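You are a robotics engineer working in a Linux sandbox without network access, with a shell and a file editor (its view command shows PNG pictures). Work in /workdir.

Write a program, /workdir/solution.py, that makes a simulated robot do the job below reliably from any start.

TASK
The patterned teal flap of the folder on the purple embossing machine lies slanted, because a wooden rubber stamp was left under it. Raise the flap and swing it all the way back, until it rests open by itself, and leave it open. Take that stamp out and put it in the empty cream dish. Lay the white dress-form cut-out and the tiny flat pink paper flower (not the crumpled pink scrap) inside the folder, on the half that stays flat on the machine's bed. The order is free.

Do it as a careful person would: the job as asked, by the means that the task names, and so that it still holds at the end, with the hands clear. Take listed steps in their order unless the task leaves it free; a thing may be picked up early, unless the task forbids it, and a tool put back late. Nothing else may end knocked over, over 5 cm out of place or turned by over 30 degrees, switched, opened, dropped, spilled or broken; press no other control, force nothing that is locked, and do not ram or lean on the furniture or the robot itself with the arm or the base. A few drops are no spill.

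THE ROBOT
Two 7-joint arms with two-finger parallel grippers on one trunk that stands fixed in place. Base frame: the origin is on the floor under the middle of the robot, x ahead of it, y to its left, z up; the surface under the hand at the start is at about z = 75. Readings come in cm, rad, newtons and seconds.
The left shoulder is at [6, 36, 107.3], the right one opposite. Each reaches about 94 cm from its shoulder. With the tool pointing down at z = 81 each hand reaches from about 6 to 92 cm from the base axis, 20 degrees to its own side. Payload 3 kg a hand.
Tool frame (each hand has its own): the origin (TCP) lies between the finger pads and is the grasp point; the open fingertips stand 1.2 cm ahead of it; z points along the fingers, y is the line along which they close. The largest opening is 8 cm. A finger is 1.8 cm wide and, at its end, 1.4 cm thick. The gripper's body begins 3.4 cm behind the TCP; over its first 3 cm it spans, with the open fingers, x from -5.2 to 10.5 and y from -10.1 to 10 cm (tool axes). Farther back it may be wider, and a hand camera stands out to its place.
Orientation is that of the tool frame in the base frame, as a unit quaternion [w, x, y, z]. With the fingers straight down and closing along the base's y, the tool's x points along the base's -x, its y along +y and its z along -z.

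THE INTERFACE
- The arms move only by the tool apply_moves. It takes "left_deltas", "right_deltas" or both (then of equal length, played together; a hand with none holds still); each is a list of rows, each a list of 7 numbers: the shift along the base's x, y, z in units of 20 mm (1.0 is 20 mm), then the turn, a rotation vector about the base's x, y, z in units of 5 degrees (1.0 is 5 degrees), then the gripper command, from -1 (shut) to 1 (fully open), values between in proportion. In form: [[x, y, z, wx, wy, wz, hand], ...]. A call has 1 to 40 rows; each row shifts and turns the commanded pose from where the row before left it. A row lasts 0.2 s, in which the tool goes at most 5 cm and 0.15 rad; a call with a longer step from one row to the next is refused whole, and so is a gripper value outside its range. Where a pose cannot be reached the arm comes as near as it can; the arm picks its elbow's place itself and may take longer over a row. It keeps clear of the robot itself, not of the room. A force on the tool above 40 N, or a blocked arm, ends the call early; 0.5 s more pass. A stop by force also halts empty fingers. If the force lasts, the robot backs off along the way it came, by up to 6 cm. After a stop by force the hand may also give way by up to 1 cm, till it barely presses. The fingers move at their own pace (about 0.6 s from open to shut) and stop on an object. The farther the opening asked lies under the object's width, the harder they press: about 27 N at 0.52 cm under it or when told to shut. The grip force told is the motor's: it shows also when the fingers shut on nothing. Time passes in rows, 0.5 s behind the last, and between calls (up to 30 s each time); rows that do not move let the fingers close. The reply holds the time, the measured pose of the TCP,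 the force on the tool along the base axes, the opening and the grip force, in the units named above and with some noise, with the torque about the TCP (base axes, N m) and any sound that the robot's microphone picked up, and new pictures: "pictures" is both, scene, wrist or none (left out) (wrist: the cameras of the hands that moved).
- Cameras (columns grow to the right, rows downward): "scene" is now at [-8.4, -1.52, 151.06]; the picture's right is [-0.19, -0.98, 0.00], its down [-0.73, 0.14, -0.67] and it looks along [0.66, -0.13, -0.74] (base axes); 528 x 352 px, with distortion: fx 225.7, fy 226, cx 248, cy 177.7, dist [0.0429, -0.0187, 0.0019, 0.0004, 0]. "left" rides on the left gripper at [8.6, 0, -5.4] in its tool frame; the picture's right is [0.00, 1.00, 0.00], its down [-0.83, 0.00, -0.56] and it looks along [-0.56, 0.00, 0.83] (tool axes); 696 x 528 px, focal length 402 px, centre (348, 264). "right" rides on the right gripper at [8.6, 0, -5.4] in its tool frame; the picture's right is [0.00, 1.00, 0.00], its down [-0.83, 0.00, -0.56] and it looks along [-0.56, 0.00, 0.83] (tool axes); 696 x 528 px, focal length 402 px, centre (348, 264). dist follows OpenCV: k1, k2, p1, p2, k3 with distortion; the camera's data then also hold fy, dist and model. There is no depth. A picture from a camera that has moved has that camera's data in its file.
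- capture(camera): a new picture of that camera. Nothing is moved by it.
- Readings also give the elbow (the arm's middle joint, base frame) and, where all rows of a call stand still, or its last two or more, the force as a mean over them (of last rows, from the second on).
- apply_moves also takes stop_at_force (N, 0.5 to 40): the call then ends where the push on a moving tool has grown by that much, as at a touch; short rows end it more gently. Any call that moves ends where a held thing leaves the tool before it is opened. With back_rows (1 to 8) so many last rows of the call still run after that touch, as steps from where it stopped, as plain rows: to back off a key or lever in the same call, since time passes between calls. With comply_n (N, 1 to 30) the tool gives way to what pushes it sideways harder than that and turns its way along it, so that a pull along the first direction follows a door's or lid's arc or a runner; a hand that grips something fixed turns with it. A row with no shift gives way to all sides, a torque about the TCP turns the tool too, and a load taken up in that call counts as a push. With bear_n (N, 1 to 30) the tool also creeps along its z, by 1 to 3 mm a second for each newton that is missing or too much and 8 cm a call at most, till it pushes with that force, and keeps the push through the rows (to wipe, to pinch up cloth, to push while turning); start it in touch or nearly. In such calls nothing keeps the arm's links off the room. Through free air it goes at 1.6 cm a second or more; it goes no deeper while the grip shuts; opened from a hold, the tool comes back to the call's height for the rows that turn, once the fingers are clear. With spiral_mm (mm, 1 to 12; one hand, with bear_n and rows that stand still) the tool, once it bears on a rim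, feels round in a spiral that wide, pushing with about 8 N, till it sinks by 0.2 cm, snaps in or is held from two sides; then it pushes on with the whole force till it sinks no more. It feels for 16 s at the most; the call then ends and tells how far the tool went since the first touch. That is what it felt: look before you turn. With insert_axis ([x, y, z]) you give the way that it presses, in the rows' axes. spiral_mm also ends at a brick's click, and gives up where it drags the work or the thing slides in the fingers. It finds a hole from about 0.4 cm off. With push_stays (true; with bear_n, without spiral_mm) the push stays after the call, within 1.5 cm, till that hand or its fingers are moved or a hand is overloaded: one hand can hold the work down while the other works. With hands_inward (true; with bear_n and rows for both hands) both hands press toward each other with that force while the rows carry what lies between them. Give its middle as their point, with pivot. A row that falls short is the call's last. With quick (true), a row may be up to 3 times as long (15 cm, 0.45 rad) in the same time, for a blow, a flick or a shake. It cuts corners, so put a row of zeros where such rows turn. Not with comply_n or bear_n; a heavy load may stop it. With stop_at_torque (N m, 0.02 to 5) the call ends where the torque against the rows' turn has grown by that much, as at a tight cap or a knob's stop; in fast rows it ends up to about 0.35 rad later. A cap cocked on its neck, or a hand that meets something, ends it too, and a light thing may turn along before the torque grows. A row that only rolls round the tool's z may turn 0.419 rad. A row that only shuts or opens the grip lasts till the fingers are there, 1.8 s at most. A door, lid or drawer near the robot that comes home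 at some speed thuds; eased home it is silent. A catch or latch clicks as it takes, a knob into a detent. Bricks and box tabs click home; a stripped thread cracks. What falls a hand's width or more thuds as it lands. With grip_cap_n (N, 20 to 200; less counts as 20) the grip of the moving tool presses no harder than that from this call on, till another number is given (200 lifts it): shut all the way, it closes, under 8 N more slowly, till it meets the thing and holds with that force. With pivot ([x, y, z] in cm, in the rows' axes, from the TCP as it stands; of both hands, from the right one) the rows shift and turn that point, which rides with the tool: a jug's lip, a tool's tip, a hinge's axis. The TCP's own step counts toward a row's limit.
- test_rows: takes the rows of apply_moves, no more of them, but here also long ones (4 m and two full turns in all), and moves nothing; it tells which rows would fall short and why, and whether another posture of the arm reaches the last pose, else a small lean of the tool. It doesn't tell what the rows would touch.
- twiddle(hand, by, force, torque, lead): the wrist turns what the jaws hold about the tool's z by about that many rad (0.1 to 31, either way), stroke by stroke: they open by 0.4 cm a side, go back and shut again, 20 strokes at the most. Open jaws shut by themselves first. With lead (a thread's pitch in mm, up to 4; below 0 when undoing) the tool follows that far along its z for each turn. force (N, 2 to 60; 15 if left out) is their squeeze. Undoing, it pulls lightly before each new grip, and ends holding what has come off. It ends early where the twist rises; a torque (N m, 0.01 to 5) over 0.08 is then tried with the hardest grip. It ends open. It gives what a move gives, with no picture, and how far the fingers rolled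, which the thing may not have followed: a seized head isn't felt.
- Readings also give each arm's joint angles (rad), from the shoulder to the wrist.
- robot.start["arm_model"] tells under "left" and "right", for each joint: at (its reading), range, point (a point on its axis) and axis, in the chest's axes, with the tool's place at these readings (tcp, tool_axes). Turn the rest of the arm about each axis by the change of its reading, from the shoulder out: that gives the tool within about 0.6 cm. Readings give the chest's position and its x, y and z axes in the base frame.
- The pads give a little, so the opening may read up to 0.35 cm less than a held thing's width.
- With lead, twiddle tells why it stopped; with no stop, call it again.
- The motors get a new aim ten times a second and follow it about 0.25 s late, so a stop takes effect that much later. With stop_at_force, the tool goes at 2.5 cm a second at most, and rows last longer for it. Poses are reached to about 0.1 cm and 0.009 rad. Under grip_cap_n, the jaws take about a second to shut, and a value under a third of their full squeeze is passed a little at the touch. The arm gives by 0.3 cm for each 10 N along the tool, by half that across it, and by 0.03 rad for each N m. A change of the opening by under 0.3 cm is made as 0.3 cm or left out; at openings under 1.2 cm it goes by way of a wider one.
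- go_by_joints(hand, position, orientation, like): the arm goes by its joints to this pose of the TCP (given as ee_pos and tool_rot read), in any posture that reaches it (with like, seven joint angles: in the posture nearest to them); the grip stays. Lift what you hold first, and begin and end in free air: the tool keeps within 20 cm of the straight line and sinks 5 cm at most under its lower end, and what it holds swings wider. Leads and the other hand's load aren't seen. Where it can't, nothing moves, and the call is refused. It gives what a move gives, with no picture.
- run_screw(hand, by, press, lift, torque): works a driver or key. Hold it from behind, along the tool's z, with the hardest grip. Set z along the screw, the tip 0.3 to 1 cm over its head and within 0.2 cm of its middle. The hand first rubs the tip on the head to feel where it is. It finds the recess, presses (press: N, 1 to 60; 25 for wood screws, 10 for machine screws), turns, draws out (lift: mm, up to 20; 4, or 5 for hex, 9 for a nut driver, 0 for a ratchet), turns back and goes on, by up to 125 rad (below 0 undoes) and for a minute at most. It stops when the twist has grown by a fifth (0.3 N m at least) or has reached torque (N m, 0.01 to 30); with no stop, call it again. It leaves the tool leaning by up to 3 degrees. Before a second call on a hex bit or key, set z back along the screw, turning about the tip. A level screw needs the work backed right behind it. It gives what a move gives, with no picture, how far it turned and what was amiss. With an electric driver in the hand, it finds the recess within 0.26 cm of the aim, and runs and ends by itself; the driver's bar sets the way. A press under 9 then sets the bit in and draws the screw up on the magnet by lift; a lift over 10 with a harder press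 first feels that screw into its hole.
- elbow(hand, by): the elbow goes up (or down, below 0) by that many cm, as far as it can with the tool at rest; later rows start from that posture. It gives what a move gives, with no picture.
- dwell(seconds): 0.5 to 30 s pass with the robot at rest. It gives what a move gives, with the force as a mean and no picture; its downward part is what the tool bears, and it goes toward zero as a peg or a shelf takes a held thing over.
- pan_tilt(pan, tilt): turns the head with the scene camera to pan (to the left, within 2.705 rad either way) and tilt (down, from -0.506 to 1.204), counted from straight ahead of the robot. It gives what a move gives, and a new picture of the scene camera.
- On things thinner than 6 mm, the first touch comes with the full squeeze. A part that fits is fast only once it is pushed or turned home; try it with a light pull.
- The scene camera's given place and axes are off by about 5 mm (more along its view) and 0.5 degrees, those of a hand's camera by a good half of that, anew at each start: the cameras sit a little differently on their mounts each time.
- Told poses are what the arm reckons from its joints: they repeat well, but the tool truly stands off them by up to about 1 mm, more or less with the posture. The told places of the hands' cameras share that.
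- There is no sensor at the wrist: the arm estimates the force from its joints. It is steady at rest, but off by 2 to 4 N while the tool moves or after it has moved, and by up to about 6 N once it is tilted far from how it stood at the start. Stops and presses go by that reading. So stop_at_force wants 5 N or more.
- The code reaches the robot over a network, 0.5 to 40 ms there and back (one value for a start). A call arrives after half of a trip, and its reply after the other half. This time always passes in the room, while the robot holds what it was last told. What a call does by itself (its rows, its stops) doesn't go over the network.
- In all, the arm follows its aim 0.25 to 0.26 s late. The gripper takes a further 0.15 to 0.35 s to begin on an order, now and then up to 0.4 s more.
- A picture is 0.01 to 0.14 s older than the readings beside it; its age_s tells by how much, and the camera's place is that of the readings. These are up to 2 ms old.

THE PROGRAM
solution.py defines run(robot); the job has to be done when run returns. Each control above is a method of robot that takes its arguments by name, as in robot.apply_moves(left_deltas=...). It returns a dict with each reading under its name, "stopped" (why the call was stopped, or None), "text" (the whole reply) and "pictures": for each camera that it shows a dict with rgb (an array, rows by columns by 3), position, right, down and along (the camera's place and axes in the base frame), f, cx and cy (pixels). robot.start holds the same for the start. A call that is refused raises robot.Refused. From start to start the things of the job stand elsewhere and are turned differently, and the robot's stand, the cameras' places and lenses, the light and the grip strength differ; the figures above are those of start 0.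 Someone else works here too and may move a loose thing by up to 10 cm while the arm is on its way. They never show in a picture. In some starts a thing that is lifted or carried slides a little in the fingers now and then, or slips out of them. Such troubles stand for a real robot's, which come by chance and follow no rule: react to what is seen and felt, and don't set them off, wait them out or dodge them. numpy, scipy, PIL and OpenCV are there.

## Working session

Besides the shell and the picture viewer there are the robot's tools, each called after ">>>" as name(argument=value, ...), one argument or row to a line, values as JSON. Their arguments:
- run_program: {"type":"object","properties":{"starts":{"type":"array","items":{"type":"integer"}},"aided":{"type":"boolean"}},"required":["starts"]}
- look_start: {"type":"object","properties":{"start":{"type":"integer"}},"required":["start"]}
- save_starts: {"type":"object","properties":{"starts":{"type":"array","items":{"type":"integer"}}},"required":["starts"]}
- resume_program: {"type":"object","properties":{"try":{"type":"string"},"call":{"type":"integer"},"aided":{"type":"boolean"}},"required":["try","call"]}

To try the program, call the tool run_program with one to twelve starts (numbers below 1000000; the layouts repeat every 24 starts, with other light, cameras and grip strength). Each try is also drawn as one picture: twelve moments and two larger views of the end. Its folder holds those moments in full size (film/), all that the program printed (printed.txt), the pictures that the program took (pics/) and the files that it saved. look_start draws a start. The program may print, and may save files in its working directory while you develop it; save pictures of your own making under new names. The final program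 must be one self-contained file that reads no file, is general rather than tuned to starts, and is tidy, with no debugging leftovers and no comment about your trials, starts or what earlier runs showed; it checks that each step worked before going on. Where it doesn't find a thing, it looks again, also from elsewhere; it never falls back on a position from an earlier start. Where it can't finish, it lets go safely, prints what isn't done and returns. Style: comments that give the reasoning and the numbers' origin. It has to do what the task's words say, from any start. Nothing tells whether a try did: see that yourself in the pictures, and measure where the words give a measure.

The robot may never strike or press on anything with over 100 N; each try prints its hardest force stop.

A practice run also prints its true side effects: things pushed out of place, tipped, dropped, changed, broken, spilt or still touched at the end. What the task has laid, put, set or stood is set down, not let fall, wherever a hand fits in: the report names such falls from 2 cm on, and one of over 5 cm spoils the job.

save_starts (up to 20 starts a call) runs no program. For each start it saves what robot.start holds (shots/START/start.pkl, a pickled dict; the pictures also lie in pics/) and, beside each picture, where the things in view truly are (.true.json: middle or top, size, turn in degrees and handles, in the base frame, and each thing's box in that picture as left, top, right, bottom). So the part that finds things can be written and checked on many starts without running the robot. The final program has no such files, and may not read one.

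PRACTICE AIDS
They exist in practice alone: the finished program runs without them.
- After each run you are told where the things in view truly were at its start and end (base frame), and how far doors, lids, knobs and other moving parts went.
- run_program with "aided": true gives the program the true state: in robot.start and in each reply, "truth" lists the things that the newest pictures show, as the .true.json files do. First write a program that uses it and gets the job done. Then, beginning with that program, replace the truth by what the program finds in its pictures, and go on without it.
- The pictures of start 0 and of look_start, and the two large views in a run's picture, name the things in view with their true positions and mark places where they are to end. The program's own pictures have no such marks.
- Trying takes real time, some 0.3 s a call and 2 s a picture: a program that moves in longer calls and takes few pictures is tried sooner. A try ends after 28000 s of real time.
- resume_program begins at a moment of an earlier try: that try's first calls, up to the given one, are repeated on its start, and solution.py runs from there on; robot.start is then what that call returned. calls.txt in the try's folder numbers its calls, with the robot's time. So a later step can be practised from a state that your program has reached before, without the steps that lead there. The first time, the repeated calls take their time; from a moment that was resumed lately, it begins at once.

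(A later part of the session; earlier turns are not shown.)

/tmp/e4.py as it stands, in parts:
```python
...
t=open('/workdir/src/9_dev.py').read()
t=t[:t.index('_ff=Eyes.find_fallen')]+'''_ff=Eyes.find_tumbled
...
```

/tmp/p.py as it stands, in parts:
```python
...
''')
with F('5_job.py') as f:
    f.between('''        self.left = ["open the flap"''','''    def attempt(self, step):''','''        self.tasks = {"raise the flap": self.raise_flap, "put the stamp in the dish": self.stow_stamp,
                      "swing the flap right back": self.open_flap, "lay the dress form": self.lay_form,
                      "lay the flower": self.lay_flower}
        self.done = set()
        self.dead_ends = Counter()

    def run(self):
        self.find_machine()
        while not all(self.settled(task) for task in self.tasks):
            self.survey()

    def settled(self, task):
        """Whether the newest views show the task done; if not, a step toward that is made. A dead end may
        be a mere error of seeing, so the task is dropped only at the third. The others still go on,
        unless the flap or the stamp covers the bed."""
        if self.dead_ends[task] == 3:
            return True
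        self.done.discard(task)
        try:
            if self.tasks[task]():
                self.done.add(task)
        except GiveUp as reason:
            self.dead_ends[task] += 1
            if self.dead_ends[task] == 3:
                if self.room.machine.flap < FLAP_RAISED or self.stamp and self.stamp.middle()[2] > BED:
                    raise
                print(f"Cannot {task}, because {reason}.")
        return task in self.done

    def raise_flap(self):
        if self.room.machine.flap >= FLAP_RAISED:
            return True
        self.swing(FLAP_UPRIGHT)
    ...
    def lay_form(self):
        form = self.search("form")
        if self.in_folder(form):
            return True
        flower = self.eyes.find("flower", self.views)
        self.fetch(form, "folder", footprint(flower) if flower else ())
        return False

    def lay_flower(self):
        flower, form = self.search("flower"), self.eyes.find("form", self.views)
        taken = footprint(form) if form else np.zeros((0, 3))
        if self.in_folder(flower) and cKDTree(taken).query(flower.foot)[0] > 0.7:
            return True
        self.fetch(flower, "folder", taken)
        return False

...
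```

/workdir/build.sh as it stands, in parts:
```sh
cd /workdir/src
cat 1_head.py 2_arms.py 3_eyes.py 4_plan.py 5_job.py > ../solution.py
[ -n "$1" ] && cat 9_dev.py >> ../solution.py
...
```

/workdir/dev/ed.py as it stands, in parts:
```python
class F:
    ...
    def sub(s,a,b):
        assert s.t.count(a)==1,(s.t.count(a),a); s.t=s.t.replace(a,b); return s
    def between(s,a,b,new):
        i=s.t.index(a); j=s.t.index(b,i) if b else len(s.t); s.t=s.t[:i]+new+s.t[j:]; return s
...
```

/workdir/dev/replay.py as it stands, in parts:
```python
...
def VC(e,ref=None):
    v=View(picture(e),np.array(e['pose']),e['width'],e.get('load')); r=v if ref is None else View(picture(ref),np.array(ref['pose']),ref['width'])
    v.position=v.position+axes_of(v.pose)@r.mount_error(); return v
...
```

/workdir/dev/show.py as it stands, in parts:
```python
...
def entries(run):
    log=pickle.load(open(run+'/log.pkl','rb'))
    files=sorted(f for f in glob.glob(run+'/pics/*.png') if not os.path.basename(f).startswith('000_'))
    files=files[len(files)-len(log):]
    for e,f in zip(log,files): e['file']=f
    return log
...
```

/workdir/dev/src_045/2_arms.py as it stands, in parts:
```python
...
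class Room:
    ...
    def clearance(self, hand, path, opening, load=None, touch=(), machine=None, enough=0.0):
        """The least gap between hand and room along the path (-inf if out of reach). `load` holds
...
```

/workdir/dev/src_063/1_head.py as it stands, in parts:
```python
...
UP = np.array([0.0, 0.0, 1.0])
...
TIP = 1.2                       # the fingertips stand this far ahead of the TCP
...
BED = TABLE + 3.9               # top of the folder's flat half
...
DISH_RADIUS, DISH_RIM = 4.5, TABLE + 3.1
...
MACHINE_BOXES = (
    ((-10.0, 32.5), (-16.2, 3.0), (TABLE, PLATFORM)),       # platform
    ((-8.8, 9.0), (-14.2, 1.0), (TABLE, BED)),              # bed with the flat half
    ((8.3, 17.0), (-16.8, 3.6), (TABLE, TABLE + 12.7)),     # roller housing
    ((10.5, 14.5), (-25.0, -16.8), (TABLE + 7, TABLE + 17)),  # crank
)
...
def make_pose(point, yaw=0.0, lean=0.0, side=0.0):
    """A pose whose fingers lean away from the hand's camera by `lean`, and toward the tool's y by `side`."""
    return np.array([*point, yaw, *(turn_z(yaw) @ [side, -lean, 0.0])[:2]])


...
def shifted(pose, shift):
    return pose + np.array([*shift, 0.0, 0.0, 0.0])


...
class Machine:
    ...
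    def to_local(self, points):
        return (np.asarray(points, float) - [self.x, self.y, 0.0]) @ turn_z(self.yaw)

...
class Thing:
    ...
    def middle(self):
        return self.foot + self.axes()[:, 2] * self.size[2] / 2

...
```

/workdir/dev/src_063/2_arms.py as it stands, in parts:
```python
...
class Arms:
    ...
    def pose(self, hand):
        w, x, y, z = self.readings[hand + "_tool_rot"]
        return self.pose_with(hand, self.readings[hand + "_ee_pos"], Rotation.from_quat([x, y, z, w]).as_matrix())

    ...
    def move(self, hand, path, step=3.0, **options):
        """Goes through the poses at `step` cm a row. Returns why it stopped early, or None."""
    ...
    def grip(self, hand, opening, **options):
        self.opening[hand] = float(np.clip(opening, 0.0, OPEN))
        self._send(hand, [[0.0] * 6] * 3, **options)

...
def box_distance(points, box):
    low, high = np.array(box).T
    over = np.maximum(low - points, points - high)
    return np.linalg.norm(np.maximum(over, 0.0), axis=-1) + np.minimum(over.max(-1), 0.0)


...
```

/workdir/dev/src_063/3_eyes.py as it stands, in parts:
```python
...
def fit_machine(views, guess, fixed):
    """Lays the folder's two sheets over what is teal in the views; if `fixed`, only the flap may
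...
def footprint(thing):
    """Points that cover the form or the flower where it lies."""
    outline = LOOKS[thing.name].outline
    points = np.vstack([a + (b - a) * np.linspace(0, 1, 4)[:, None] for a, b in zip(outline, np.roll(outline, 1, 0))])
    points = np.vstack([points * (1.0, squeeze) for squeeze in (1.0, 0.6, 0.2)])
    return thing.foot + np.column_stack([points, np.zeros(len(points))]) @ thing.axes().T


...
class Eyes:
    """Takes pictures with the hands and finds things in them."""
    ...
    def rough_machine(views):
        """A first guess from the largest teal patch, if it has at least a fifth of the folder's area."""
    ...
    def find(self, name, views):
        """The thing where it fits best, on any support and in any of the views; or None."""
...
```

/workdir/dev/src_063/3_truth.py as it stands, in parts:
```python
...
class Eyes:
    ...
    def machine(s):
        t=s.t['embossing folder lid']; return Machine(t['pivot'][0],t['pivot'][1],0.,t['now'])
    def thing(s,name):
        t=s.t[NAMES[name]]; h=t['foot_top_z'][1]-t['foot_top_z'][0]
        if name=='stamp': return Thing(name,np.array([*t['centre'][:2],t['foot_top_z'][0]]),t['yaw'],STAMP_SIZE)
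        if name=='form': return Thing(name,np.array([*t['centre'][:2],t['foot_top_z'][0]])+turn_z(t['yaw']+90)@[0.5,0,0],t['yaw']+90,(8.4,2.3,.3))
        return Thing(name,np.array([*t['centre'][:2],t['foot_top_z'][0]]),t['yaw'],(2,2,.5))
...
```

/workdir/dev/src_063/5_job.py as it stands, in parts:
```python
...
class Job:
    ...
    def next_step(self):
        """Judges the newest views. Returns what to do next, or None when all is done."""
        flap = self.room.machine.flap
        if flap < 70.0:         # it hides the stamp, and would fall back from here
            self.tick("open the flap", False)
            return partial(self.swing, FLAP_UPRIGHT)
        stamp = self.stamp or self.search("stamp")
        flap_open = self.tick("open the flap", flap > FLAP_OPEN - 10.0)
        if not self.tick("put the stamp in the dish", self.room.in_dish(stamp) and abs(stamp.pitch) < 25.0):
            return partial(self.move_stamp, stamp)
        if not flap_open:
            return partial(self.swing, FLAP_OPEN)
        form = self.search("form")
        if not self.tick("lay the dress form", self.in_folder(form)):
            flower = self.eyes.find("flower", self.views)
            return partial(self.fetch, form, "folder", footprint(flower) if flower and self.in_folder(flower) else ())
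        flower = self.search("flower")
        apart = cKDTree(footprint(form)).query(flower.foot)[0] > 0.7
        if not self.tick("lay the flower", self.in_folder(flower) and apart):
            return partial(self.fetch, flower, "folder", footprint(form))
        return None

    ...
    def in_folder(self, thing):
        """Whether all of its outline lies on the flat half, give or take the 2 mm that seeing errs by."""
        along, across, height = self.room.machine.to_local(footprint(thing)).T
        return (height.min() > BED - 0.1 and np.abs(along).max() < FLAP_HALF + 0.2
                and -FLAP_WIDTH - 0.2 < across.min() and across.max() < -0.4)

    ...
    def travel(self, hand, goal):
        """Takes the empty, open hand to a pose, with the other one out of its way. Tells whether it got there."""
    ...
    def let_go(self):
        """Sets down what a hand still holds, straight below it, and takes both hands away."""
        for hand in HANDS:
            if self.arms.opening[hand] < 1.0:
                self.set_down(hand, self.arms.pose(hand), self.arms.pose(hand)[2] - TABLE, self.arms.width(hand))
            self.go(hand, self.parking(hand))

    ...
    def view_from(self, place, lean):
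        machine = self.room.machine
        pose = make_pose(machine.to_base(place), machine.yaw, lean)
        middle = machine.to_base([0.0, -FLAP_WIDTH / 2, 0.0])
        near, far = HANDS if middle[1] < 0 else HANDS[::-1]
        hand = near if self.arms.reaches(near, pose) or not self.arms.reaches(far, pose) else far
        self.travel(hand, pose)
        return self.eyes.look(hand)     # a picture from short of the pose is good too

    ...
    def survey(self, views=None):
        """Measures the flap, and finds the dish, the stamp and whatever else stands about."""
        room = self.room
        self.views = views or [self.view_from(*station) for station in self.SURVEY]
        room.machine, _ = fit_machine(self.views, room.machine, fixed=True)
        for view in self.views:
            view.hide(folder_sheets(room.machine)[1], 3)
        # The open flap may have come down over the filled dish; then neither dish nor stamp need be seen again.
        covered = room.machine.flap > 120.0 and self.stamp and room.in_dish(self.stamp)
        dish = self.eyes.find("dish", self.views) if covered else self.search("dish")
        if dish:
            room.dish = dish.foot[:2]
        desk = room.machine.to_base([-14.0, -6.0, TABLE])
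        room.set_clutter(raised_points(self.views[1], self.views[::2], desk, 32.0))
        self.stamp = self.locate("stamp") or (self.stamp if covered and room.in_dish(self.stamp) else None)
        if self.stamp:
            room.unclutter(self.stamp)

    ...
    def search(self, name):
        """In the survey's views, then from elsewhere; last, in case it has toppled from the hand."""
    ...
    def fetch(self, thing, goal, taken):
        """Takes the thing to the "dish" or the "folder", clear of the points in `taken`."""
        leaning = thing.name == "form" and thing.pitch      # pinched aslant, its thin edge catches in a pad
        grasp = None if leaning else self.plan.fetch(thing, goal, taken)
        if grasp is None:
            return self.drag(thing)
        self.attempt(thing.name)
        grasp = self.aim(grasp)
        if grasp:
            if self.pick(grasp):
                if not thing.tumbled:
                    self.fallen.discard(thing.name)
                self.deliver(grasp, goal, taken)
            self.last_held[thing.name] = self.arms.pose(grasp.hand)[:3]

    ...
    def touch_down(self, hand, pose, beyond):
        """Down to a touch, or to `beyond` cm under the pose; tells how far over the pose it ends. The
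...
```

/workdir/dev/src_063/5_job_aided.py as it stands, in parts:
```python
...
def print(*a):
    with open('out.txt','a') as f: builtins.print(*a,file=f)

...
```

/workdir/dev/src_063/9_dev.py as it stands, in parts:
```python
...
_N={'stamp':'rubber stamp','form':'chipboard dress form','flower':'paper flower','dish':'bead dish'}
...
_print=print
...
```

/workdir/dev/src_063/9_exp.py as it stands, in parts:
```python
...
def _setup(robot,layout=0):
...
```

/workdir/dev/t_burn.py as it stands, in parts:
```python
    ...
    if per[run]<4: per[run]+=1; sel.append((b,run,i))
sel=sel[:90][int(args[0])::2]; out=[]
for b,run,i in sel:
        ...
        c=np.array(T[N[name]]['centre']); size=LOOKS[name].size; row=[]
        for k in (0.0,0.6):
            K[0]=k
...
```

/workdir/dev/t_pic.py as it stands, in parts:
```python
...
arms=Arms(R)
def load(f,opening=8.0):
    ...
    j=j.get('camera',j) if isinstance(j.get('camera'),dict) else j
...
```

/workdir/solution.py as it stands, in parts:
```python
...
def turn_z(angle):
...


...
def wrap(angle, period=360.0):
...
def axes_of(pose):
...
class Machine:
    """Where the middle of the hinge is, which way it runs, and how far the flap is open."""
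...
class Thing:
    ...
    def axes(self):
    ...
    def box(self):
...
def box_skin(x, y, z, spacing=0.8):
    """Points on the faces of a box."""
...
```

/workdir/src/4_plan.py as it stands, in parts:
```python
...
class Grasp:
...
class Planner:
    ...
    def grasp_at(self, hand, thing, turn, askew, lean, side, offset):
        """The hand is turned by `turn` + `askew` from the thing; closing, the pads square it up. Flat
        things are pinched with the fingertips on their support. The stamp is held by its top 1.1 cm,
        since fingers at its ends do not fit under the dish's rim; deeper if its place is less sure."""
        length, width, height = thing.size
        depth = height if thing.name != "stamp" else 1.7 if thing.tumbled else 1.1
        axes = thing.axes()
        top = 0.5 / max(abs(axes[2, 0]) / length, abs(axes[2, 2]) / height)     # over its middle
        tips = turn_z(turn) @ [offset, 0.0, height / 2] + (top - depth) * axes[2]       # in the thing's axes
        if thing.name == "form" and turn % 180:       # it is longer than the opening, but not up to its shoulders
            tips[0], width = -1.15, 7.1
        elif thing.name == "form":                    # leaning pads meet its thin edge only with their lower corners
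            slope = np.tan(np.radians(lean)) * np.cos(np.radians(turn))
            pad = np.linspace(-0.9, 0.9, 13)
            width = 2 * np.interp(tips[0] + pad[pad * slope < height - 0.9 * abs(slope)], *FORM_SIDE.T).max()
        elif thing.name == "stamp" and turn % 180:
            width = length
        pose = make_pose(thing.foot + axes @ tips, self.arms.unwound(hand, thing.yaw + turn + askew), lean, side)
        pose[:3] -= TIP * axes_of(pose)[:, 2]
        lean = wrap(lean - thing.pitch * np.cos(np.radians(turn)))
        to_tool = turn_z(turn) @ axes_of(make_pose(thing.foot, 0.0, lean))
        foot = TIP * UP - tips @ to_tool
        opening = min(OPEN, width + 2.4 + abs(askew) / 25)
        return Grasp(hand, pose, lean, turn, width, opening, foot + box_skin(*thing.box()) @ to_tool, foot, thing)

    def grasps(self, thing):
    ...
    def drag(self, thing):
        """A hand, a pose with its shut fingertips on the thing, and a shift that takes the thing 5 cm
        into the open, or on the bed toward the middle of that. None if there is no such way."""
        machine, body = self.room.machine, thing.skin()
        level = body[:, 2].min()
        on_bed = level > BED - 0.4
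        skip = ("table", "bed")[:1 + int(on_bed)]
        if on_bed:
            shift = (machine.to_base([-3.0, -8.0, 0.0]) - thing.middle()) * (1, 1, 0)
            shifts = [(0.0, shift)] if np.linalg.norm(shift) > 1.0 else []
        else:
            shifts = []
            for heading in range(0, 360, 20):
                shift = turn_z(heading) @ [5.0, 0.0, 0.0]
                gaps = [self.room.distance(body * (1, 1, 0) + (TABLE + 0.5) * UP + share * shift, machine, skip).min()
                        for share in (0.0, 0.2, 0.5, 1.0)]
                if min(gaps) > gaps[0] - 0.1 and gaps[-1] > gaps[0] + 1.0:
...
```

```bash
cd /workdir; python3 - <<'E'
s=open('/tmp/p.py').read()
s=s.replace('''        form = self.search("form")
        if self.in_folder(form):
            return True
        flower = self.eyes.find("flower", self.views)
        self.fetch(form, "folder", footprint(flower) if flower else ())''','''        self.form = self.search("form")
        if self.in_folder(self.form):
            return True
        flower = self.eyes.find("flower", self.views)
        self.fetch(self.form, "folder", footprint(flower) if flower else ())''')
s=s.replace('''        flower, form = self.search("flower"), self.eyes.find("form", self.views)
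        taken = footprint(form) if form else np.zeros((0, 3))''','''        flower = self.search("flower")
        taken = footprint(self.form) if self.form else np.zeros((0, 3))''')
s=s.replace('''                if self.room.machine.flap < FLAP_RAISED or self.stamp and self.stamp.middle()[2] > BED:''','''                machine = self.room.machine
                if machine.flap < FLAP_RAISED or self.stamp and machine.clearance(self.stamp.middle()) < 0:''')
s+='''
with F('5_job.py') as f:
    f.sub("        self.stamp = None\\n","        self.stamp = self.form = None\\n")
    f.between("        job.run()\\n        print(",None,"""        job.run()
    except (GiveUp, robot.Refused) as reason:
        print(f"Stopped, because {reason}.")
    job.let_go()
    left = [task for task in job.tasks if task not in job.done]
    if left:
        print(f"Not done, or not confirmed: {'; '.join(left)}.")
    else:
        print("Done: the flap lies open, the stamp is in the dish, the form and the flower are in the folder.")
""")
with F('1_head.py') as f:
    f.sub("DISH_RADIUS, DISH_RIM =","FLAP_RAISED = 70.0                      # any lower, it hides the stamp and falls back\\nDISH_RADIUS, DISH_RIM =")
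    f.sub("    def on_flap(self",\'\'\'    def clearance(self, points):
        """How far points lie outside the platform, seen from above."""
        return box_distance(self.to_local(points)[..., :2], MACHINE_BOXES[0][:2])

    def on_flap(self\'\'\')
with F('2_arms.py') as f:
    f.sub("box_distance(self.machine.to_local(points)[:, :2], MACHINE_BOXES[0][:2]) > 1.5","self.machine.clearance(points) > 1.5")
with F('3_eyes.py') as f:
    f.sub("box_distance(machine.to_local(points)[..., :2], MACHINE_BOXES[0][:2]) < 0","machine.clearance(points) < 0")
with F('9_exp.py') as f:
    f.between("        while step := job.next_step():","        print('DONE'","        while not all(job.settled(t) for t in job.tasks): job.survey()\\n")
    f.sub("print('DONE',dict(job.tries))","print('ENDED, left',[t for t in job.tasks if t not in job.done],dict(job.tries))")
'''
open('/tmp/p.py','w').write(s)
E
PYTHONPATH=/workdir/dev python3 /tmp/p.py; bash build.sh; awk 'length>120{print FNR}' solution.py; python3 dev/t_pic.py | cut -c1-70
cat > /tmp/e.py <<'E'
def run(robot):
    job=_setup(robot); arms=job.arms; m=job.room.machine; h='right'
    job.room.dish=np.array([63.4,14.8])
    def st(tag):
        r=arms.readings; tr={t['name']:t for c in ('left','scene') for t in robot.capture(camera=c)['truth']}
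        f=tr.get(_N['form']); l=tr.get('embossing folder lid')
        _print(tag,arms.pose(h)[:3],r[h+'_contact_force'],f and (f['centre'],f['yaw']),l and l['pivot']); return f
    c=np.array(st('start')['centre'])
    for lean in (0.,5.):
        p=make_pose([c[0]-2.3,c[1],BED+.25+TIP],0.,lean)
        job.travel(h,shifted(p,7*UP)); arms.grip(h,0.0)
        job.touch_down(h,p,1.0); st('touch')
        arms.move(h,[shifted(arms.pose(h),(-2.5,0,0))],step=.13,bear_n=8.0); c=np.array(st('drag')['centre'])
        arms.move(h,[shifted(arms.pose(h),7*UP)],step=1.0)
E
bash dev/exp.sh; grep -n capture runs/064_start170/calls.txt | sed -n 15,20p | tr '\n' ' '
```

```text
1487 ../solution.py
054_right [(0.28, [62.4, 15.4], 90)] [255 255 202] [-0.03 -0.19]
056_right [(0.29, [62.6, 15.6], 90), (0.29, [62.7, 15.6], 92)] [254 25
058_right [(0.33, [62.7, 15.4], 92)] [254 253 214] [-0.04 -0.1 ]
061_right [(0.33, [62.7, 15.4], 92), (0.32, [62.7, 15.2], 92)] [254 25
065_left [(0.36, [62.6, 15.6], 90)] [255 255 210] [-0.06 -0.1 ]
069_right [(0.32, [62.6, 15.6], 94), (0.11, [59.4, 15.3], 94)] [247 24
076_right [(0.25, [62.6, 15.6], 94), (0.1, [59.4, 15.5], 94)] [255 244
079_right [(0.46, [62.5, 15.6], 94)] [100  79  53] [ 0.2  -0.35]
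097_right [(0.27, [62.5, 15.4], 90)] [244 237 187] [ 0.01 -0.2 ]
099_right [(0.31, [62.7, 15.6], 92), (0.3, [62.7, 15.6], 92)] [253 254
101_right [(0.36, [62.7, 15.4], 90), (0.35, [62.7, 15.4], 90)] [251 25
66:66 170.0 s capture 81:81 200.6 s capture 83:83 202.6 s capture 85:85 204.5 s capture 87:87 220.6 s capture 101:101 250.8 s capture 
```

>>> resume_program(
  try="064_start170",
  call=101,
  aided=true,
)

```text
start 170: the program ran to its end; ended at 296 s after 29 calls; force stops 0; side effects: none; picture: runs/071_start170/film.png
truly, at the start (base frame, cm): embossing folder lid middle [76.1, -2.2, 81.4], turned to 20.5 degrees (shut 0.0, open 150.0); rubber stamp middle [75.9, -5.5, 80.2], turned -90.0 degrees; dish top [63.4, 14.8, 75.7], turned -167.0 degrees; chipboard dress form middle [51.8, -5.0, 75.2], turned -90.0 degrees; embossing folder top [75.9, -2.5, 78.9], turned -90.0 degrees; paper flower middle [51.0, 3.0, 75.3], turned -90.0 degrees; bead tub middle [53.0, 14.0, 77.8], turned -90.0 degrees; punch lever middle [61.8, -22.5, 80.6], turned to -0.0 degrees (shut 0.0, open 20.0); bead dish middle [63.4, 14.8, 76.6], turned -167.0 degrees; circle punch middle [58.5, -24.5, 77.5], turned -90.0 degrees; card strip middle [55.5, -13.5, 75.0], turned -86.0 degrees; card kit pack middle [61.2, -37.9, 75.6], turned -109.0 degrees; paper pad middle [56.4, -40.4, 75.2], turned -109.0 degrees; cream rosette middle [68.6, -37.7, 76.7]; crumpled paper scrap middle [75.4, -18.8, 76.0]; card blank middle [35.0, -45.0, 75.0], turned -90.0 degrees
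truly, at the end (base frame, cm): embossing folder lid middle [76.1, 9.9, 82.4], turned to 150.0 degrees (shut 0.0, open 150.0); rubber stamp middle [63.5, 14.6, 77.4], turned -92.0 degrees; dish top [63.4, 14.8, 75.7], turned -167.0 degrees; chipboard dress form middle [79.7, -2.4, 79.0], turned -90.0 degrees; embossing folder top [75.9, -2.5, 78.9], turned -90.0 degrees; paper flower middle [71.9, -0.4, 79.1], turned -59.0 degrees; embosser bed middle [76.1, -2.5, 78.5], slid to -0.0 (shut 0.0, open 22.8); embosser roller middle [88.5, -2.5, 80.9], turned to -0.0 degrees (shut 0.0, open 360.0); embossing machine middle [87.5, -2.5, 81.3], turned -90.0 degrees; embosser crank middle [88.5, -15.2, 87.7], turned to -0.0 degrees (shut 0.0, open 360.0); crumpled paper scrap middle [75.4, -18.8, 76.0]; bead dish middle [63.4, 14.8, 76.6], turned -167.0 degrees; rinse glass middle [85.0, -23.0, 79.3], turned -90.0 degrees; punch lever middle [61.8, -22.5, 80.6], turned to -0.0 degrees (shut 0.0, open 20.0); card strip middle [55.5, -13.5, 75.0], turned -86.0 degrees; punch ram middle [61.5, -22.5, 78.6], slid to -0.0 (shut 0.0, open 1.6)
truly, parts that move: embossing folder lid turns from 0 (shut) to 150 (open) degrees: 20.5 at the start, 20.5 to 150 on the way, 150 at the end; punch lever turns from 0 (shut) to 20 (open) degrees: -0 at the start, -0 to -0 on the way, -0 at the end; embosser bed slides from 0 (shut) to 228 (open) mm: -0 at the start, -0 to -0 on the way, -0 at the end; embosser crank turns from 0 (shut) to 360 (open) degrees: -0 at the start, -0 to -0 on the way, -0 at the end; embosser roller turns from 0 (shut) to 360 (open) degrees: -0 at the start, -0 to -0 on the way, -0 at the end; punch ram slides from 0 (shut) to 16 (open) mm: -0 at the start, -0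 to -0 on the way, -0 at the end
start [ 52.87  -8.06 100.9 ] [-0.5, -0.9, -1.4] ([80.0, -2.5, 79.0], -90.0) [76.1, 4.1, 79.0]
touch [77.7  -2.54 80.54] [-2.0, 0.6, 0.5] ([80.0, -2.5, 79.0], -90.0) [76.1, 4.1, 79.0]
drag [75.68 -2.56 80.26] [4.6, -0.1, 7.1] ([79.7, -2.4, 79.0], -90.0) [76.1, 4.1, 79.0]
touch [77.36 -2.36 80.51] [-0.7, -1.1, -0.5] ([79.7, -2.4, 79.1], -90.0) [76.1, 4.1, 79.0]
drag [75.49 -2.4  80.33] [6.3, 1.7, 10.6] ([79.7, -2.4, 79.0], -90.0) [76.1, 4.1, 79.0]
```

```bash
cd /workdir; cat > /tmp/p.py <<'E'
from ed import *
with F('3_eyes.py') as f: f.sub("0.65 * bleached","0.8 * bleached")
with F('4_plan.py') as f:
    f.sub('''        if on_bed:
            shift = (machine''','''        if on_bed and thing.name == "form":     # it clings to the folder more than to fingertips
            return None
        if on_bed:
            shift = (machine''')
    f.sub('''        axes = thing.axes()
        top = 0.5''','''        axes = thing.axes()
        held_lean = wrap(lean - thing.pitch * np.cos(np.radians(turn)))
        top = 0.5''')
    f.sub("slope = np.tan(np.radians(lean))","slope = np.tan(np.radians(held_lean))")
    f.sub('''        lean = wrap(lean - thing.pitch * np.cos(np.radians(turn)))
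        to_tool = turn_z(turn) @ axes_of(make_pose(thing.foot, 0.0, lean))
''','''        to_tool = turn_z(turn) @ axes_of(make_pose(thing.foot, 0.0, held_lean))
''')
    f.sub('''        return Grasp(hand, pose, lean, turn, width, opening, foot + box_skin(*thing.box()) @ to_tool, foot, thing)
''','''        return Grasp(hand, pose, held_lean, turn, width, opening, foot + box_skin(*thing.box()) @ to_tool, foot, thing)
''')
with F('5_job.py') as f:
    f.sub('''pinched aslant, its thin edge catches in a pad
        grasp = None if leaning else self''','''pinched aslant, its thin edge may catch in a pad
        grasp = None if leaning and self.plan.drag(thing) else self''')
E
PYTHONPATH=/workdir/dev python3 /tmp/p.py; bash build.sh;  awk 'length>120{print FNR}' solution.py
cat runs/0{18,45,51,52,58,60}_start*/out.txt | grep "machine \[" | python3 -c "
import sys,re,numpy as np
A=np.array([[float(v) for v in re.search(r'\[([^\]]*)\]',l).group(1).split()] for l in sys.stdin])
for lo,hi in ((0,60),(60,120),(120,170)):
    s=A[(A[:,3]>=lo)&(A[:,3]<hi),4]; print(lo,len(s),np.percentile(s,[0,2,10,50,100]))"
cat > dev/t_shift.py <<'E'
import sys
sys.argv=sys.argv[:1]
exec(open('/workdir/dev/replay.py').read().split("if __name__")[0])
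for run in ('058_start136','058_start141','051_start103'):
    try: L=entries('/workdir/runs/'+run)
    except Exception as e: print(e); continue
    I=[i for i,e in enumerate(L) if e['tag']=='view_from'][::3]
    for i in (I[1],I[-1]):
        vs=[VC(e) for e in L[i:i+3]]; t=next(t for e in L[i:i+3] for t in e['truth'] if t['name']=='embossing folder lid'); x,y=t['pivot'][:2]; row=[]
        for d in ((0,0),(.7,0),(0,.7),(2,0),(0,2),(0,-2),(7,-7)):
            m,s=fit_machine(vs,Machine(x+d[0],y+d[1],0,0),True); row.append('%.2f'%s)
        t0=time.time(); m,s=fit_machine(vs,Eyes.rough_machine(vs),False)
        print(run,t['now'],row,'free',np.array([m.x-x,m.y-y,m.yaw,m.flap,s]),'%.0fs'%(time.time()-t0))
E
python3 dev/t_shift.py
```

```text
1489 ../solution.py
0 122 [0.92 0.92 0.93 0.93 0.94]
60 155 [0.24   0.4924 0.62   0.74   0.95  ]
120 241 [0.62  0.774 0.85  0.89  0.97 ]
058_start136 97.8 ['0.72', '0.66', '0.71', '0.54', '0.68', '0.55', '-0.07'] free [-0.14 -0.05 -0.4  97.66  0.72] 0s
058_start136 150.0 ['0.88', '0.84', '0.85', '0.77', '0.78', '0.76', '0.16'] free [ -0.09  -0.04  -0.89 149.58   0.88] 1s
058_start141 97.6 ['0.61', '0.55', '0.62', '0.42', '0.61', '0.42', '-0.28'] free [-0.12  0.15  0.41 97.28  0.63] 0s
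058_start141 150.0 ['0.84', '0.79', '0.82', '0.70', '0.74', '0.69', '-0.02'] free [ -0.11   0.14  -0.05 149.36   0.85] 0s
[Errno 2] No such file or directory: '/workdir/runs/051_start103/log.pkl'
```

```bash
cd /workdir; cat > dev/t_shift.py <<'E'
import sys,glob
sys.argv=sys.argv[:1]
exec(open('/workdir/dev/replay.py').read().split("if __name__")[0])
cv2.setNumThreads(1); out=[]
for run in sorted(sum([glob.glob(f'/workdir/runs/{n}_start*') for n in ('018','045','051','052','058','060')],[])):
    L=entries(run); first=[VC(e) for e in L[:3]]; m0,_=fit_machine(first,Eyes.rough_machine(first),False)
    for i in range(3,len(L)-2):
        if all(e['tag']=='view_from' for e in L[i:i+3]) and all(np.abs(np.array(L[i+k]['pose'][:3])-L[k]['pose'][:3]).max()<1.5 for k in range(3)):
            vs=[VC(e) for e in L[i:i+3]]
            a,sa=fit_machine(vs,m0,True); b,sb=fit_machine(vs,Eyes.rough_machine(vs) or m0,False)
            out.append((sb-sa,sa,np.hypot(a.x-b.x,a.y-b.y),b.yaw,run[-12:],i))
            pickle.dump(out,open('/tmp/shift.pkl','wb'))
E
sed -i 's/for k in (0.0,0.6):/for k in (0.0,):/; s/sel\[:90\]\[int(args\[0\])::2\]/sel[:90]/' dev/t_burn.py
(timeout 560 python3 dev/t_burn.py 0 & timeout 560 python3 dev/t_shift.py; wait); python3 - <<'E'
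import pickle,numpy as np
o=pickle.load(open('/tmp/shift.pkl','rb')); print(len(o))
for r in sorted(o,reverse=True)[:6]: print(np.round(r[:4],2),r[4:])
O=pickle.load(open('/tmp/burn0.pkl','rb'))
for n in ('stamp','form','flower','dish'):
    o=[x for x in O if x[3]==n]; T=np.array([x[4] for x in o]); Fa=np.array([x[5][0] for x in o])
    print(n,'found',(T>.3).sum(),'of',len(T),'false top',np.round(np.sort(Fa)[-5:],2))
E
```

```text
202
[0.03 0.24 0.41 0.33] ('/018_start47', 3)
[0.03 0.47 0.32 0.67] ('/018_start47', 8)
[0.03 0.52 0.24 0.25] ('045_start111', 8)
[0.03 0.51 0.21 0.22] ('045_start111', 3)
[0.03 0.82 0.21 0.05] ('045_start102', 8)
[0.02 0.83 0.25 0.13] ('051_start122', 8)
stamp found 78 of 90 false top [0.24 0.24 0.25 0.25 0.25]
form found 61 of 90 false top [0.2  0.21 0.21 0.21 0.21]
flower found 65 of 90 false top [0.18 0.18 0.19 0.21 0.25]
dish found 84 of 90 false top [0.2  0.2  0.21 0.21 0.21]
```

```bash
cd /workdir; cat > /tmp/p.py <<'E'
from ed import *
with F('3_eyes.py') as f: f.sub("0.8 * bleached","0.7 * bleached")
with F('5_job.py') as f:
    f.sub('''        room.machine, _ = fit_machine(self.views, room.machine, fixed=True)
''','''        room.machine, share = fit_machine(self.views, room.machine, fixed=True)
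        moved, moved_share = fit_machine(self.views, self.eyes.rough_machine(self.views) or room.machine, fixed=False)
        if moved_share > share + 0.08:      # a shift of 2 cm costs about 0.1 of the share, noise under 0.04
            room.machine = moved
''')
E
PYTHONPATH=/workdir/dev python3 /tmp/p.py; bash build.sh;  awk 'length>120{print FNR}' solution.py; bash build.sh dev
```

```text
1492 ../solution.py
1564 ../solution.py
```

>>> run_program(
  starts=[162,165,170,157],
  aided=true,
)

```text
start 162: the program ran to its end; ended at 298 s after 108 calls; force stops 0; side effects: none; picture: runs/072_start162/film.png
truly, at the start (base frame, cm): embossing folder lid middle [86.1, -7.2, 81.4], turned to 20.5 degrees (shut 0.0, open 150.0); rubber stamp middle [85.9, -10.5, 80.2], turned -90.0 degrees; dish top [73.5, 8.9, 75.7], turned -88.0 degrees; chipboard dress form middle [61.8, -10.0, 75.2], turned -90.0 degrees; embossing folder top [85.9, -7.5, 78.9], turned -90.0 degrees; paper flower middle [61.0, -2.0, 75.3], turned -90.0 degrees; punch lever middle [71.8, -27.5, 80.6], turned to -0.0 degrees (shut 0.0, open 20.0); bead tub middle [63.0, 9.0, 77.8], turned -90.0 degrees; card strip middle [65.5, -18.5, 75.0], turned -86.0 degrees; circle punch middle [68.5, -29.5, 77.5], turned -90.0 degrees; bead dish middle [73.5, 8.9, 76.6], turned -88.0 degrees
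truly, at the end (base frame, cm): embossing folder lid middle [86.1, 4.9, 82.4], turned to 150.0 degrees (shut 0.0, open 150.0); rubber stamp middle [73.4, 8.7, 77.4], turned -135.0 degrees; dish top [73.5, 8.9, 75.7], turned -88.0 degrees; chipboard dress form middle [83.1, -9.7, 79.0], turned -89.0 degrees; embossing folder top [85.9, -7.5, 78.9], turned -90.0 degrees; paper flower middle [82.2, -5.2, 79.1], turned -76.0 degrees; punch lever middle [71.8, -27.5, 80.6], turned to -0.0 degrees (shut 0.0, open 20.0); card blank middle [45.0, -50.0, 75.0], turned -90.0 degrees; punch ram middle [71.5, -27.5, 78.6], slid to -0.0 (shut 0.0, open 1.6); card strip middle [65.5, -18.5, 75.0], turned -86.0 degrees; circle punch middle [68.5, -29.5, 77.5], turned -90.0 degrees; bead tub middle [63.0, 9.0, 77.8], turned -90.0 degrees; paper pad middle [66.4, -45.4, 75.2], turned -110.0 degrees; card kit pack middle [71.2, -42.9, 75.6], turned -110.0 degrees; bead dish middle [73.5, 8.9, 76.6], turned -88.0 degrees; cream rosette middle [78.6, -42.7, 76.7]
truly, parts that move: embossing folder lid turns from 0 (shut) to 150 (open) degrees: 20.5 at the start, 20.5 to 150 on the way, 150 at the end; punch lever turns from 0 (shut) to 20 (open) degrees: -0 at the start, -0 to -0 on the way, -0 at the end; embosser bed slides from 0 (shut) to 228 (open) mm: -0 at the start, -0 to 0.4 on the way, 0.4 at the end; embosser crank turns from 0 (shut) to 360 (open) degrees: -0 at the start, -0 to 2.5 on the way, 2.5 at the end; punch ram slides from 0 (shut) to 16 (open) mm: -0 at the start, -0 to -0 on the way, -0 at the end; embosser roller turns from 0 (shut) to 360 (open) degrees: -0 at the start, -0 to 1.2 on the way, 1.2 at the end
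Done: the flap lies open, the stamp is in the dish, the form and the flower are in the folder.

start 165: the program ran to its end; ended at 354 s after 127 calls; force stops 0; side effects: none; picture: runs/072_start165/film.png
truly, at the start (base frame, cm): embossing folder lid middle [76.1, -2.2, 81.4], turned to 20.5 degrees (shut 0.0, open 150.0); rubber stamp middle [75.9, -5.5, 80.2], turned -90.0 degrees; dish top [62.6, 15.8, 75.7], turned 168.0 degrees; chipboard dress form middle [51.8, -5.0, 75.2], turned -90.0 degrees; embossing folder top [75.9, -2.5, 78.9], turned -90.0 degrees; paper flower middle [51.0, 3.0, 75.3], turned -90.0 degrees; punch lever middle [61.8, -22.5, 80.6], turned to -0.0 degrees (shut 0.0, open 20.0); circle punch middle [58.5, -24.5, 77.5], turned -90.0 degrees; embosser crank middle [88.5, -15.2, 87.7], turned to -0.0 degrees (shut 0.0, open 360.0); bead tub middle [53.0, 14.0, 77.8], turned -90.0 degrees; card strip middle [55.5, -13.5, 75.0], turned -86.0 degrees; crumpled paper scrap middle [75.4, -18.8, 76.0]; bead dish middle [62.6, 15.8, 76.6], turned 168.0 degrees; cream rosette middle [68.6, -37.7, 76.7]; card kit pack middle [61.2, -37.9, 75.6], turned -110.0 degrees; blush rosette middle [72.2, -41.0, 78.6]
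truly, at the end (base frame, cm): embossing folder lid middle [76.1, 9.9, 82.4], turned to 150.0 degrees (shut 0.0, open 150.0); rubber stamp middle [62.6, 15.7, 77.4], turned -90.0 degrees; dish top [62.6, 15.8, 75.7], turned 168.0 degrees; chipboard dress form middle [73.8, -5.4, 79.0], turned -90.0 degrees; embossing folder top [75.9, -2.5, 78.9], turned -90.0 degrees; paper flower middle [72.2, -0.4, 79.1], turned -59.0 degrees; punch lever middle [61.8, -22.5, 80.6], turned to -0.0 degrees (shut 0.0, open 20.0); punch ram middle [61.5, -22.5, 78.6], slid to -0.0 (shut 0.0, open 1.6); bead tub middle [53.0, 14.0, 77.8], turned -90.0 degrees; paper pad middle [56.4, -40.4, 75.2], turned -110.0 degrees; circle punch middle [58.5, -24.5, 77.5], turned -90.0 degrees; card kit pack middle [61.2, -37.9, 75.6], turned -110.0 degrees; card blank middle [35.0, -45.0, 75.0], turned -90.0 degrees; card strip middle [55.5, -13.5, 75.0], turned -86.0 degrees; bead dish middle [62.6, 15.8, 76.6], turned 168.0 degrees; cream rosette middle [68.6, -37.7, 76.7]
truly, parts that move: embossing folder lid turns from 0 (shut) to 150 (open) degrees: 20.5 at the start, 20.5 to 150 on the way, 150 at the end; punch lever turns from 0 (shut) to 20 (open) degrees: -0 at the start, -0 to -0 on the way, -0 at the end; embosser crank turns from 0 (shut) to 360 (open) degrees: -0 at the start, -0 to 0.1 on the way, 0.1 at the end; embosser bed slides from 0 (shut) to 228 (open) mm: -0 at the start, -0 to -0 on the way, 0 at the end; punch ram slides from 0 (shut) to 16 (open) mm: -0 at the start, -0 to -0 on the way, -0 at the end; embosser roller turns from 0 (shut) to 360 (open) degrees: -0 at the start, -0 to -0 on the way, 0 at the end
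Done: the flap lies open, the stamp is in the dish, the form and the flower are in the folder.

start 170: the program ran to its end; ended at 300 s after 106 calls; force stops 0; side effects: none; picture: runs/072_start170/film.png
truly, at the start (base frame, cm): embossing folder lid middle [76.1, -2.2, 81.4], turned to 20.5 degrees (shut 0.0, open 150.0); rubber stamp middle [75.9, -5.5, 80.2], turned -90.0 degrees; dish top [63.4, 14.8, 75.7], turned -167.0 degrees; chipboard dress form middle [51.8, -5.0, 75.2], turned -90.0 degrees; embossing folder top [75.9, -2.5, 78.9], turned -90.0 degrees; paper flower middle [51.0, 3.0, 75.3], turned -90.0 degrees; bead tub middle [53.0, 14.0, 77.8], turned -90.0 degrees; punch lever middle [61.8, -22.5, 80.6], turned to -0.0 degrees (shut 0.0, open 20.0); bead dish middle [63.4, 14.8, 76.6], turned -167.0 degrees; circle punch middle [58.5, -24.5, 77.5], turned -90.0 degrees; card strip middle [55.5, -13.5, 75.0], turned -86.0 degrees; card kit pack middle [61.2, -37.9, 75.6], turned -109.0 degrees; paper pad middle [56.4, -40.4, 75.2], turned -109.0 degrees; cream rosette middle [68.6, -37.7, 76.7]; crumpled paper scrap middle [75.4, -18.8, 76.0]; card blank middle [35.0, -45.0, 75.0], turned -90.0 degrees
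truly, at the end (base frame, cm): embossing folder lid middle [76.1, 9.9, 82.4], turned to 150.0 degrees (shut 0.0, open 150.0); rubber stamp middle [63.4, 14.7, 77.4], turned -90.0 degrees; dish top [63.4, 14.8, 75.7], turned -167.0 degrees; chipboard dress form middle [74.2, -5.4, 79.0], turned -90.0 degrees; embossing folder top [75.9, -2.5, 78.9], turned -90.0 degrees; paper flower middle [72.1, -0.4, 79.1], turned -59.0 degrees; punch lever middle [61.8, -22.5, 80.6], turned to -0.0 degrees (shut 0.0, open 20.0); punch ram middle [61.5, -22.5, 78.6], slid to -0.0 (shut 0.0, open 1.6); bead tub middle [53.0, 14.0, 77.8], turned -90.0 degrees; circle punch middle [58.5, -24.5, 77.5], turned -90.0 degrees; paper pad middle [56.4, -40.4, 75.2], turned -109.0 degrees; card kit pack middle [61.2, -37.9, 75.6], turned -109.0 degrees; card blank middle [35.0, -45.0, 75.0], turned -90.0 degrees; card strip middle [55.5, -13.5, 75.0], turned -86.0 degrees; bead dish middle [63.4, 14.8, 76.6], turned -167.0 degrees; cream rosette middle [68.6, -37.7, 76.7]
truly, parts that move: embossing folder lid turns from 0 (shut) to 150 (open) degrees: 20.5 at the start, 20.5 to 150 on the way, 150 at the end; punch lever turns from 0 (shut) to 20 (open) degrees: -0 at the start, -0 to -0 on the way, -0 at the end; embosser bed slides from 0 (shut) to 228 (open) mm: -0 at the start, -0 to -0 on the way, 0 at the end; embosser crank turns from 0 (shut) to 360 (open) degrees: -0 at the start, -0 to -0 on the way, 0 at the end; embosser roller turns from 0 (shut) to 360 (open) degrees: -0 at the start, -0 to -0 on the way, 0 at the end; punch ram slides from 0 (shut) to 16 (open) mm: -0 at the start, -0 to -0 on the way, -0 at the end
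Done: the flap lies open, the stamp is in the dish, the form and the flower are in the folder.

start 157: the program ran to its end; ended at 302 s after 106 calls; force stops 0; side effects: none; picture: runs/072_start157/film.png
truly, at the start (base frame, cm): embossing folder lid middle [76.1, -7.2, 81.4], turned to 20.5 degrees (shut 0.0, open 150.0); rubber stamp middle [75.9, -10.5, 80.2], turned -90.0 degrees; dish top [65.2, 10.0, 75.7], turned -82.0 degrees; chipboard dress form middle [51.8, -10.0, 75.2], turned -90.0 degrees; embossing folder top [75.9, -7.5, 78.9], turned -90.0 degrees; paper flower middle [51.0, -2.0, 75.3], turned -90.0 degrees; punch lever middle [61.8, -27.5, 80.6], turned to -0.0 degrees (shut 0.0, open 20.0); circle punch middle [58.5, -29.5, 77.5], turned -90.0 degrees; card strip middle [55.5, -18.5, 75.0], turned -86.0 degrees; bead dish middle [65.2, 10.0, 76.6], turned -82.0 degrees; bead tub middle [53.0, 9.0, 77.8], turned -90.0 degrees; card kit pack middle [61.2, -42.9, 75.6], turned -109.0 degrees; cream rosette middle [68.6, -42.7, 76.7]; paper pad middle [56.4, -45.4, 75.2], turned -109.0 degrees; crumpled paper scrap middle [75.4, -23.8, 76.0]; blush rosette middle [72.2, -46.0, 78.6]
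truly, at the end (base frame, cm): embossing folder lid middle [76.1, 4.9, 82.4], turned to 150.0 degrees (shut 0.0, open 150.0); rubber stamp middle [65.2, 9.8, 77.4], turned -106.0 degrees; dish top [65.2, 10.0, 75.7], turned -82.0 degrees; chipboard dress form middle [74.2, -10.4, 79.0], turned -90.0 degrees; embossing folder top [75.9, -7.5, 78.9], turned -90.0 degrees; paper flower middle [72.0, -5.4, 79.1], turned -92.0 degrees; punch lever middle [61.8, -27.5, 80.6], turned to -0.0 degrees (shut 0.0, open 20.0); circle punch middle [58.5, -29.5, 77.5], turned -90.0 degrees; card strip middle [55.5, -18.5, 75.0], turned -86.0 degrees; paper pad middle [56.4, -45.4, 75.2], turned -109.0 degrees; bead tub middle [53.0, 9.0, 77.8], turned -90.0 degrees; card kit pack middle [61.2, -42.9, 75.6], turned -109.0 degrees; card blank middle [35.0, -50.0, 75.0], turned -90.0 degrees; cream rosette middle [68.6, -42.7, 76.7]; bead dish middle [65.2, 10.0, 76.6], turned -82.0 degrees; blush rosette middle [72.2, -46.0, 78.6]
truly, parts that move: embossing folder lid turns from 0 (shut) to 150 (open) degrees: 20.5 at the start, 20.5 to 150 on the way, 150 at the end; punch lever turns from 0 (shut) to 20 (open) degrees: -0 at the start, -0 to -0 on the way, -0 at the end; embosser bed slides from 0 (shut) to 228 (open) mm: -0 at the start, -0 to -0 on the way, 0 at the end; embosser crank turns from 0 (shut) to 360 (open) degrees: -0 at the start, -0 to -0 on the way, 0 at the end; punch ram slides from 0 (shut) to 16 (open) mm: -0 at the start, -0 to -0 on the way, -0 at the end; embosser roller turns from 0 (shut) to 360 (open) degrees: -0 at the start, -0 to -0 on the way, 0 at the end
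Done: the flap lies open, the stamp is in the dish, the form and the flower are in the folder.
```

```bash
cd /workdir; ls; ls src dev | head -80; cat build.sh; wc -l src/*
```

```text
__pycache__
build.sh
dev
pics
runs
shots
solution.py
src
start0
dev:
a.png
b.png
base.py
brief.sh
callof.sh
crops.py
data.py
ed.py
exp.sh
fallback_015.py
geo.py
log.sh
m_left0.png
m_left1.png
m_left2.png
m_left3.png
m_right0.png
m_right1.png
m_right2.png
m_right3.png
mont.py
odd.sh
plain_052.py
plain_053.py
plain_063.py
plantest.py
pt.py
replay.py
s149.png
s153.png
s157.png
s158.png
s162a.png
s162b.png
s165.png
s165_170.png
s170.png
sheet.py
show.py
src_015
src_018
src_027
src_045
src_051
src_053
src_058
src_063
stampstudy.py
t1.py
t_att.py
t_base.py
t_bed.py
t_burn.py
t_cal.py
t_clut.py
t_clutter.py
t_col.py
t_fallen.py
t_far.py
t_fing.py
t_hide.py
t_land.py
t_lean.py
t_lean2.py
t_len.py
t_machine.py
t_match.py
t_pic.py
t_plan.py
t_plans.py
t_rect.py
t_roll.py
t_shift.py
t_stampsil.py
t_stereo.py
t_tub.py
t_tv.py
t_vis.py
t_why.py
cd /workdir/src
cat 1_head.py 2_arms.py 3_eyes.py 4_plan.py 5_job.py > ../solution.py
[ -n "$1" ] && cat 9_dev.py >> ../solution.py
[ "$1" = drop ] && cat 9_drop.py >> ../solution.py && echo "$2" >> ../solution.py
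python3 -m py_compile ../solution.py && wc -l ../solution.py
  144 src/1_head.py
  205 src/2_arms.py
  431 src/3_eyes.py
   30 src/3_truth.py
  309 src/4_plan.py
  403 src/5_job.py
   89 src/5_job_aided.py
   72 src/9_dev.py
   38 src/9_drop.py
   32 src/9_exp.py
 1753 total
```

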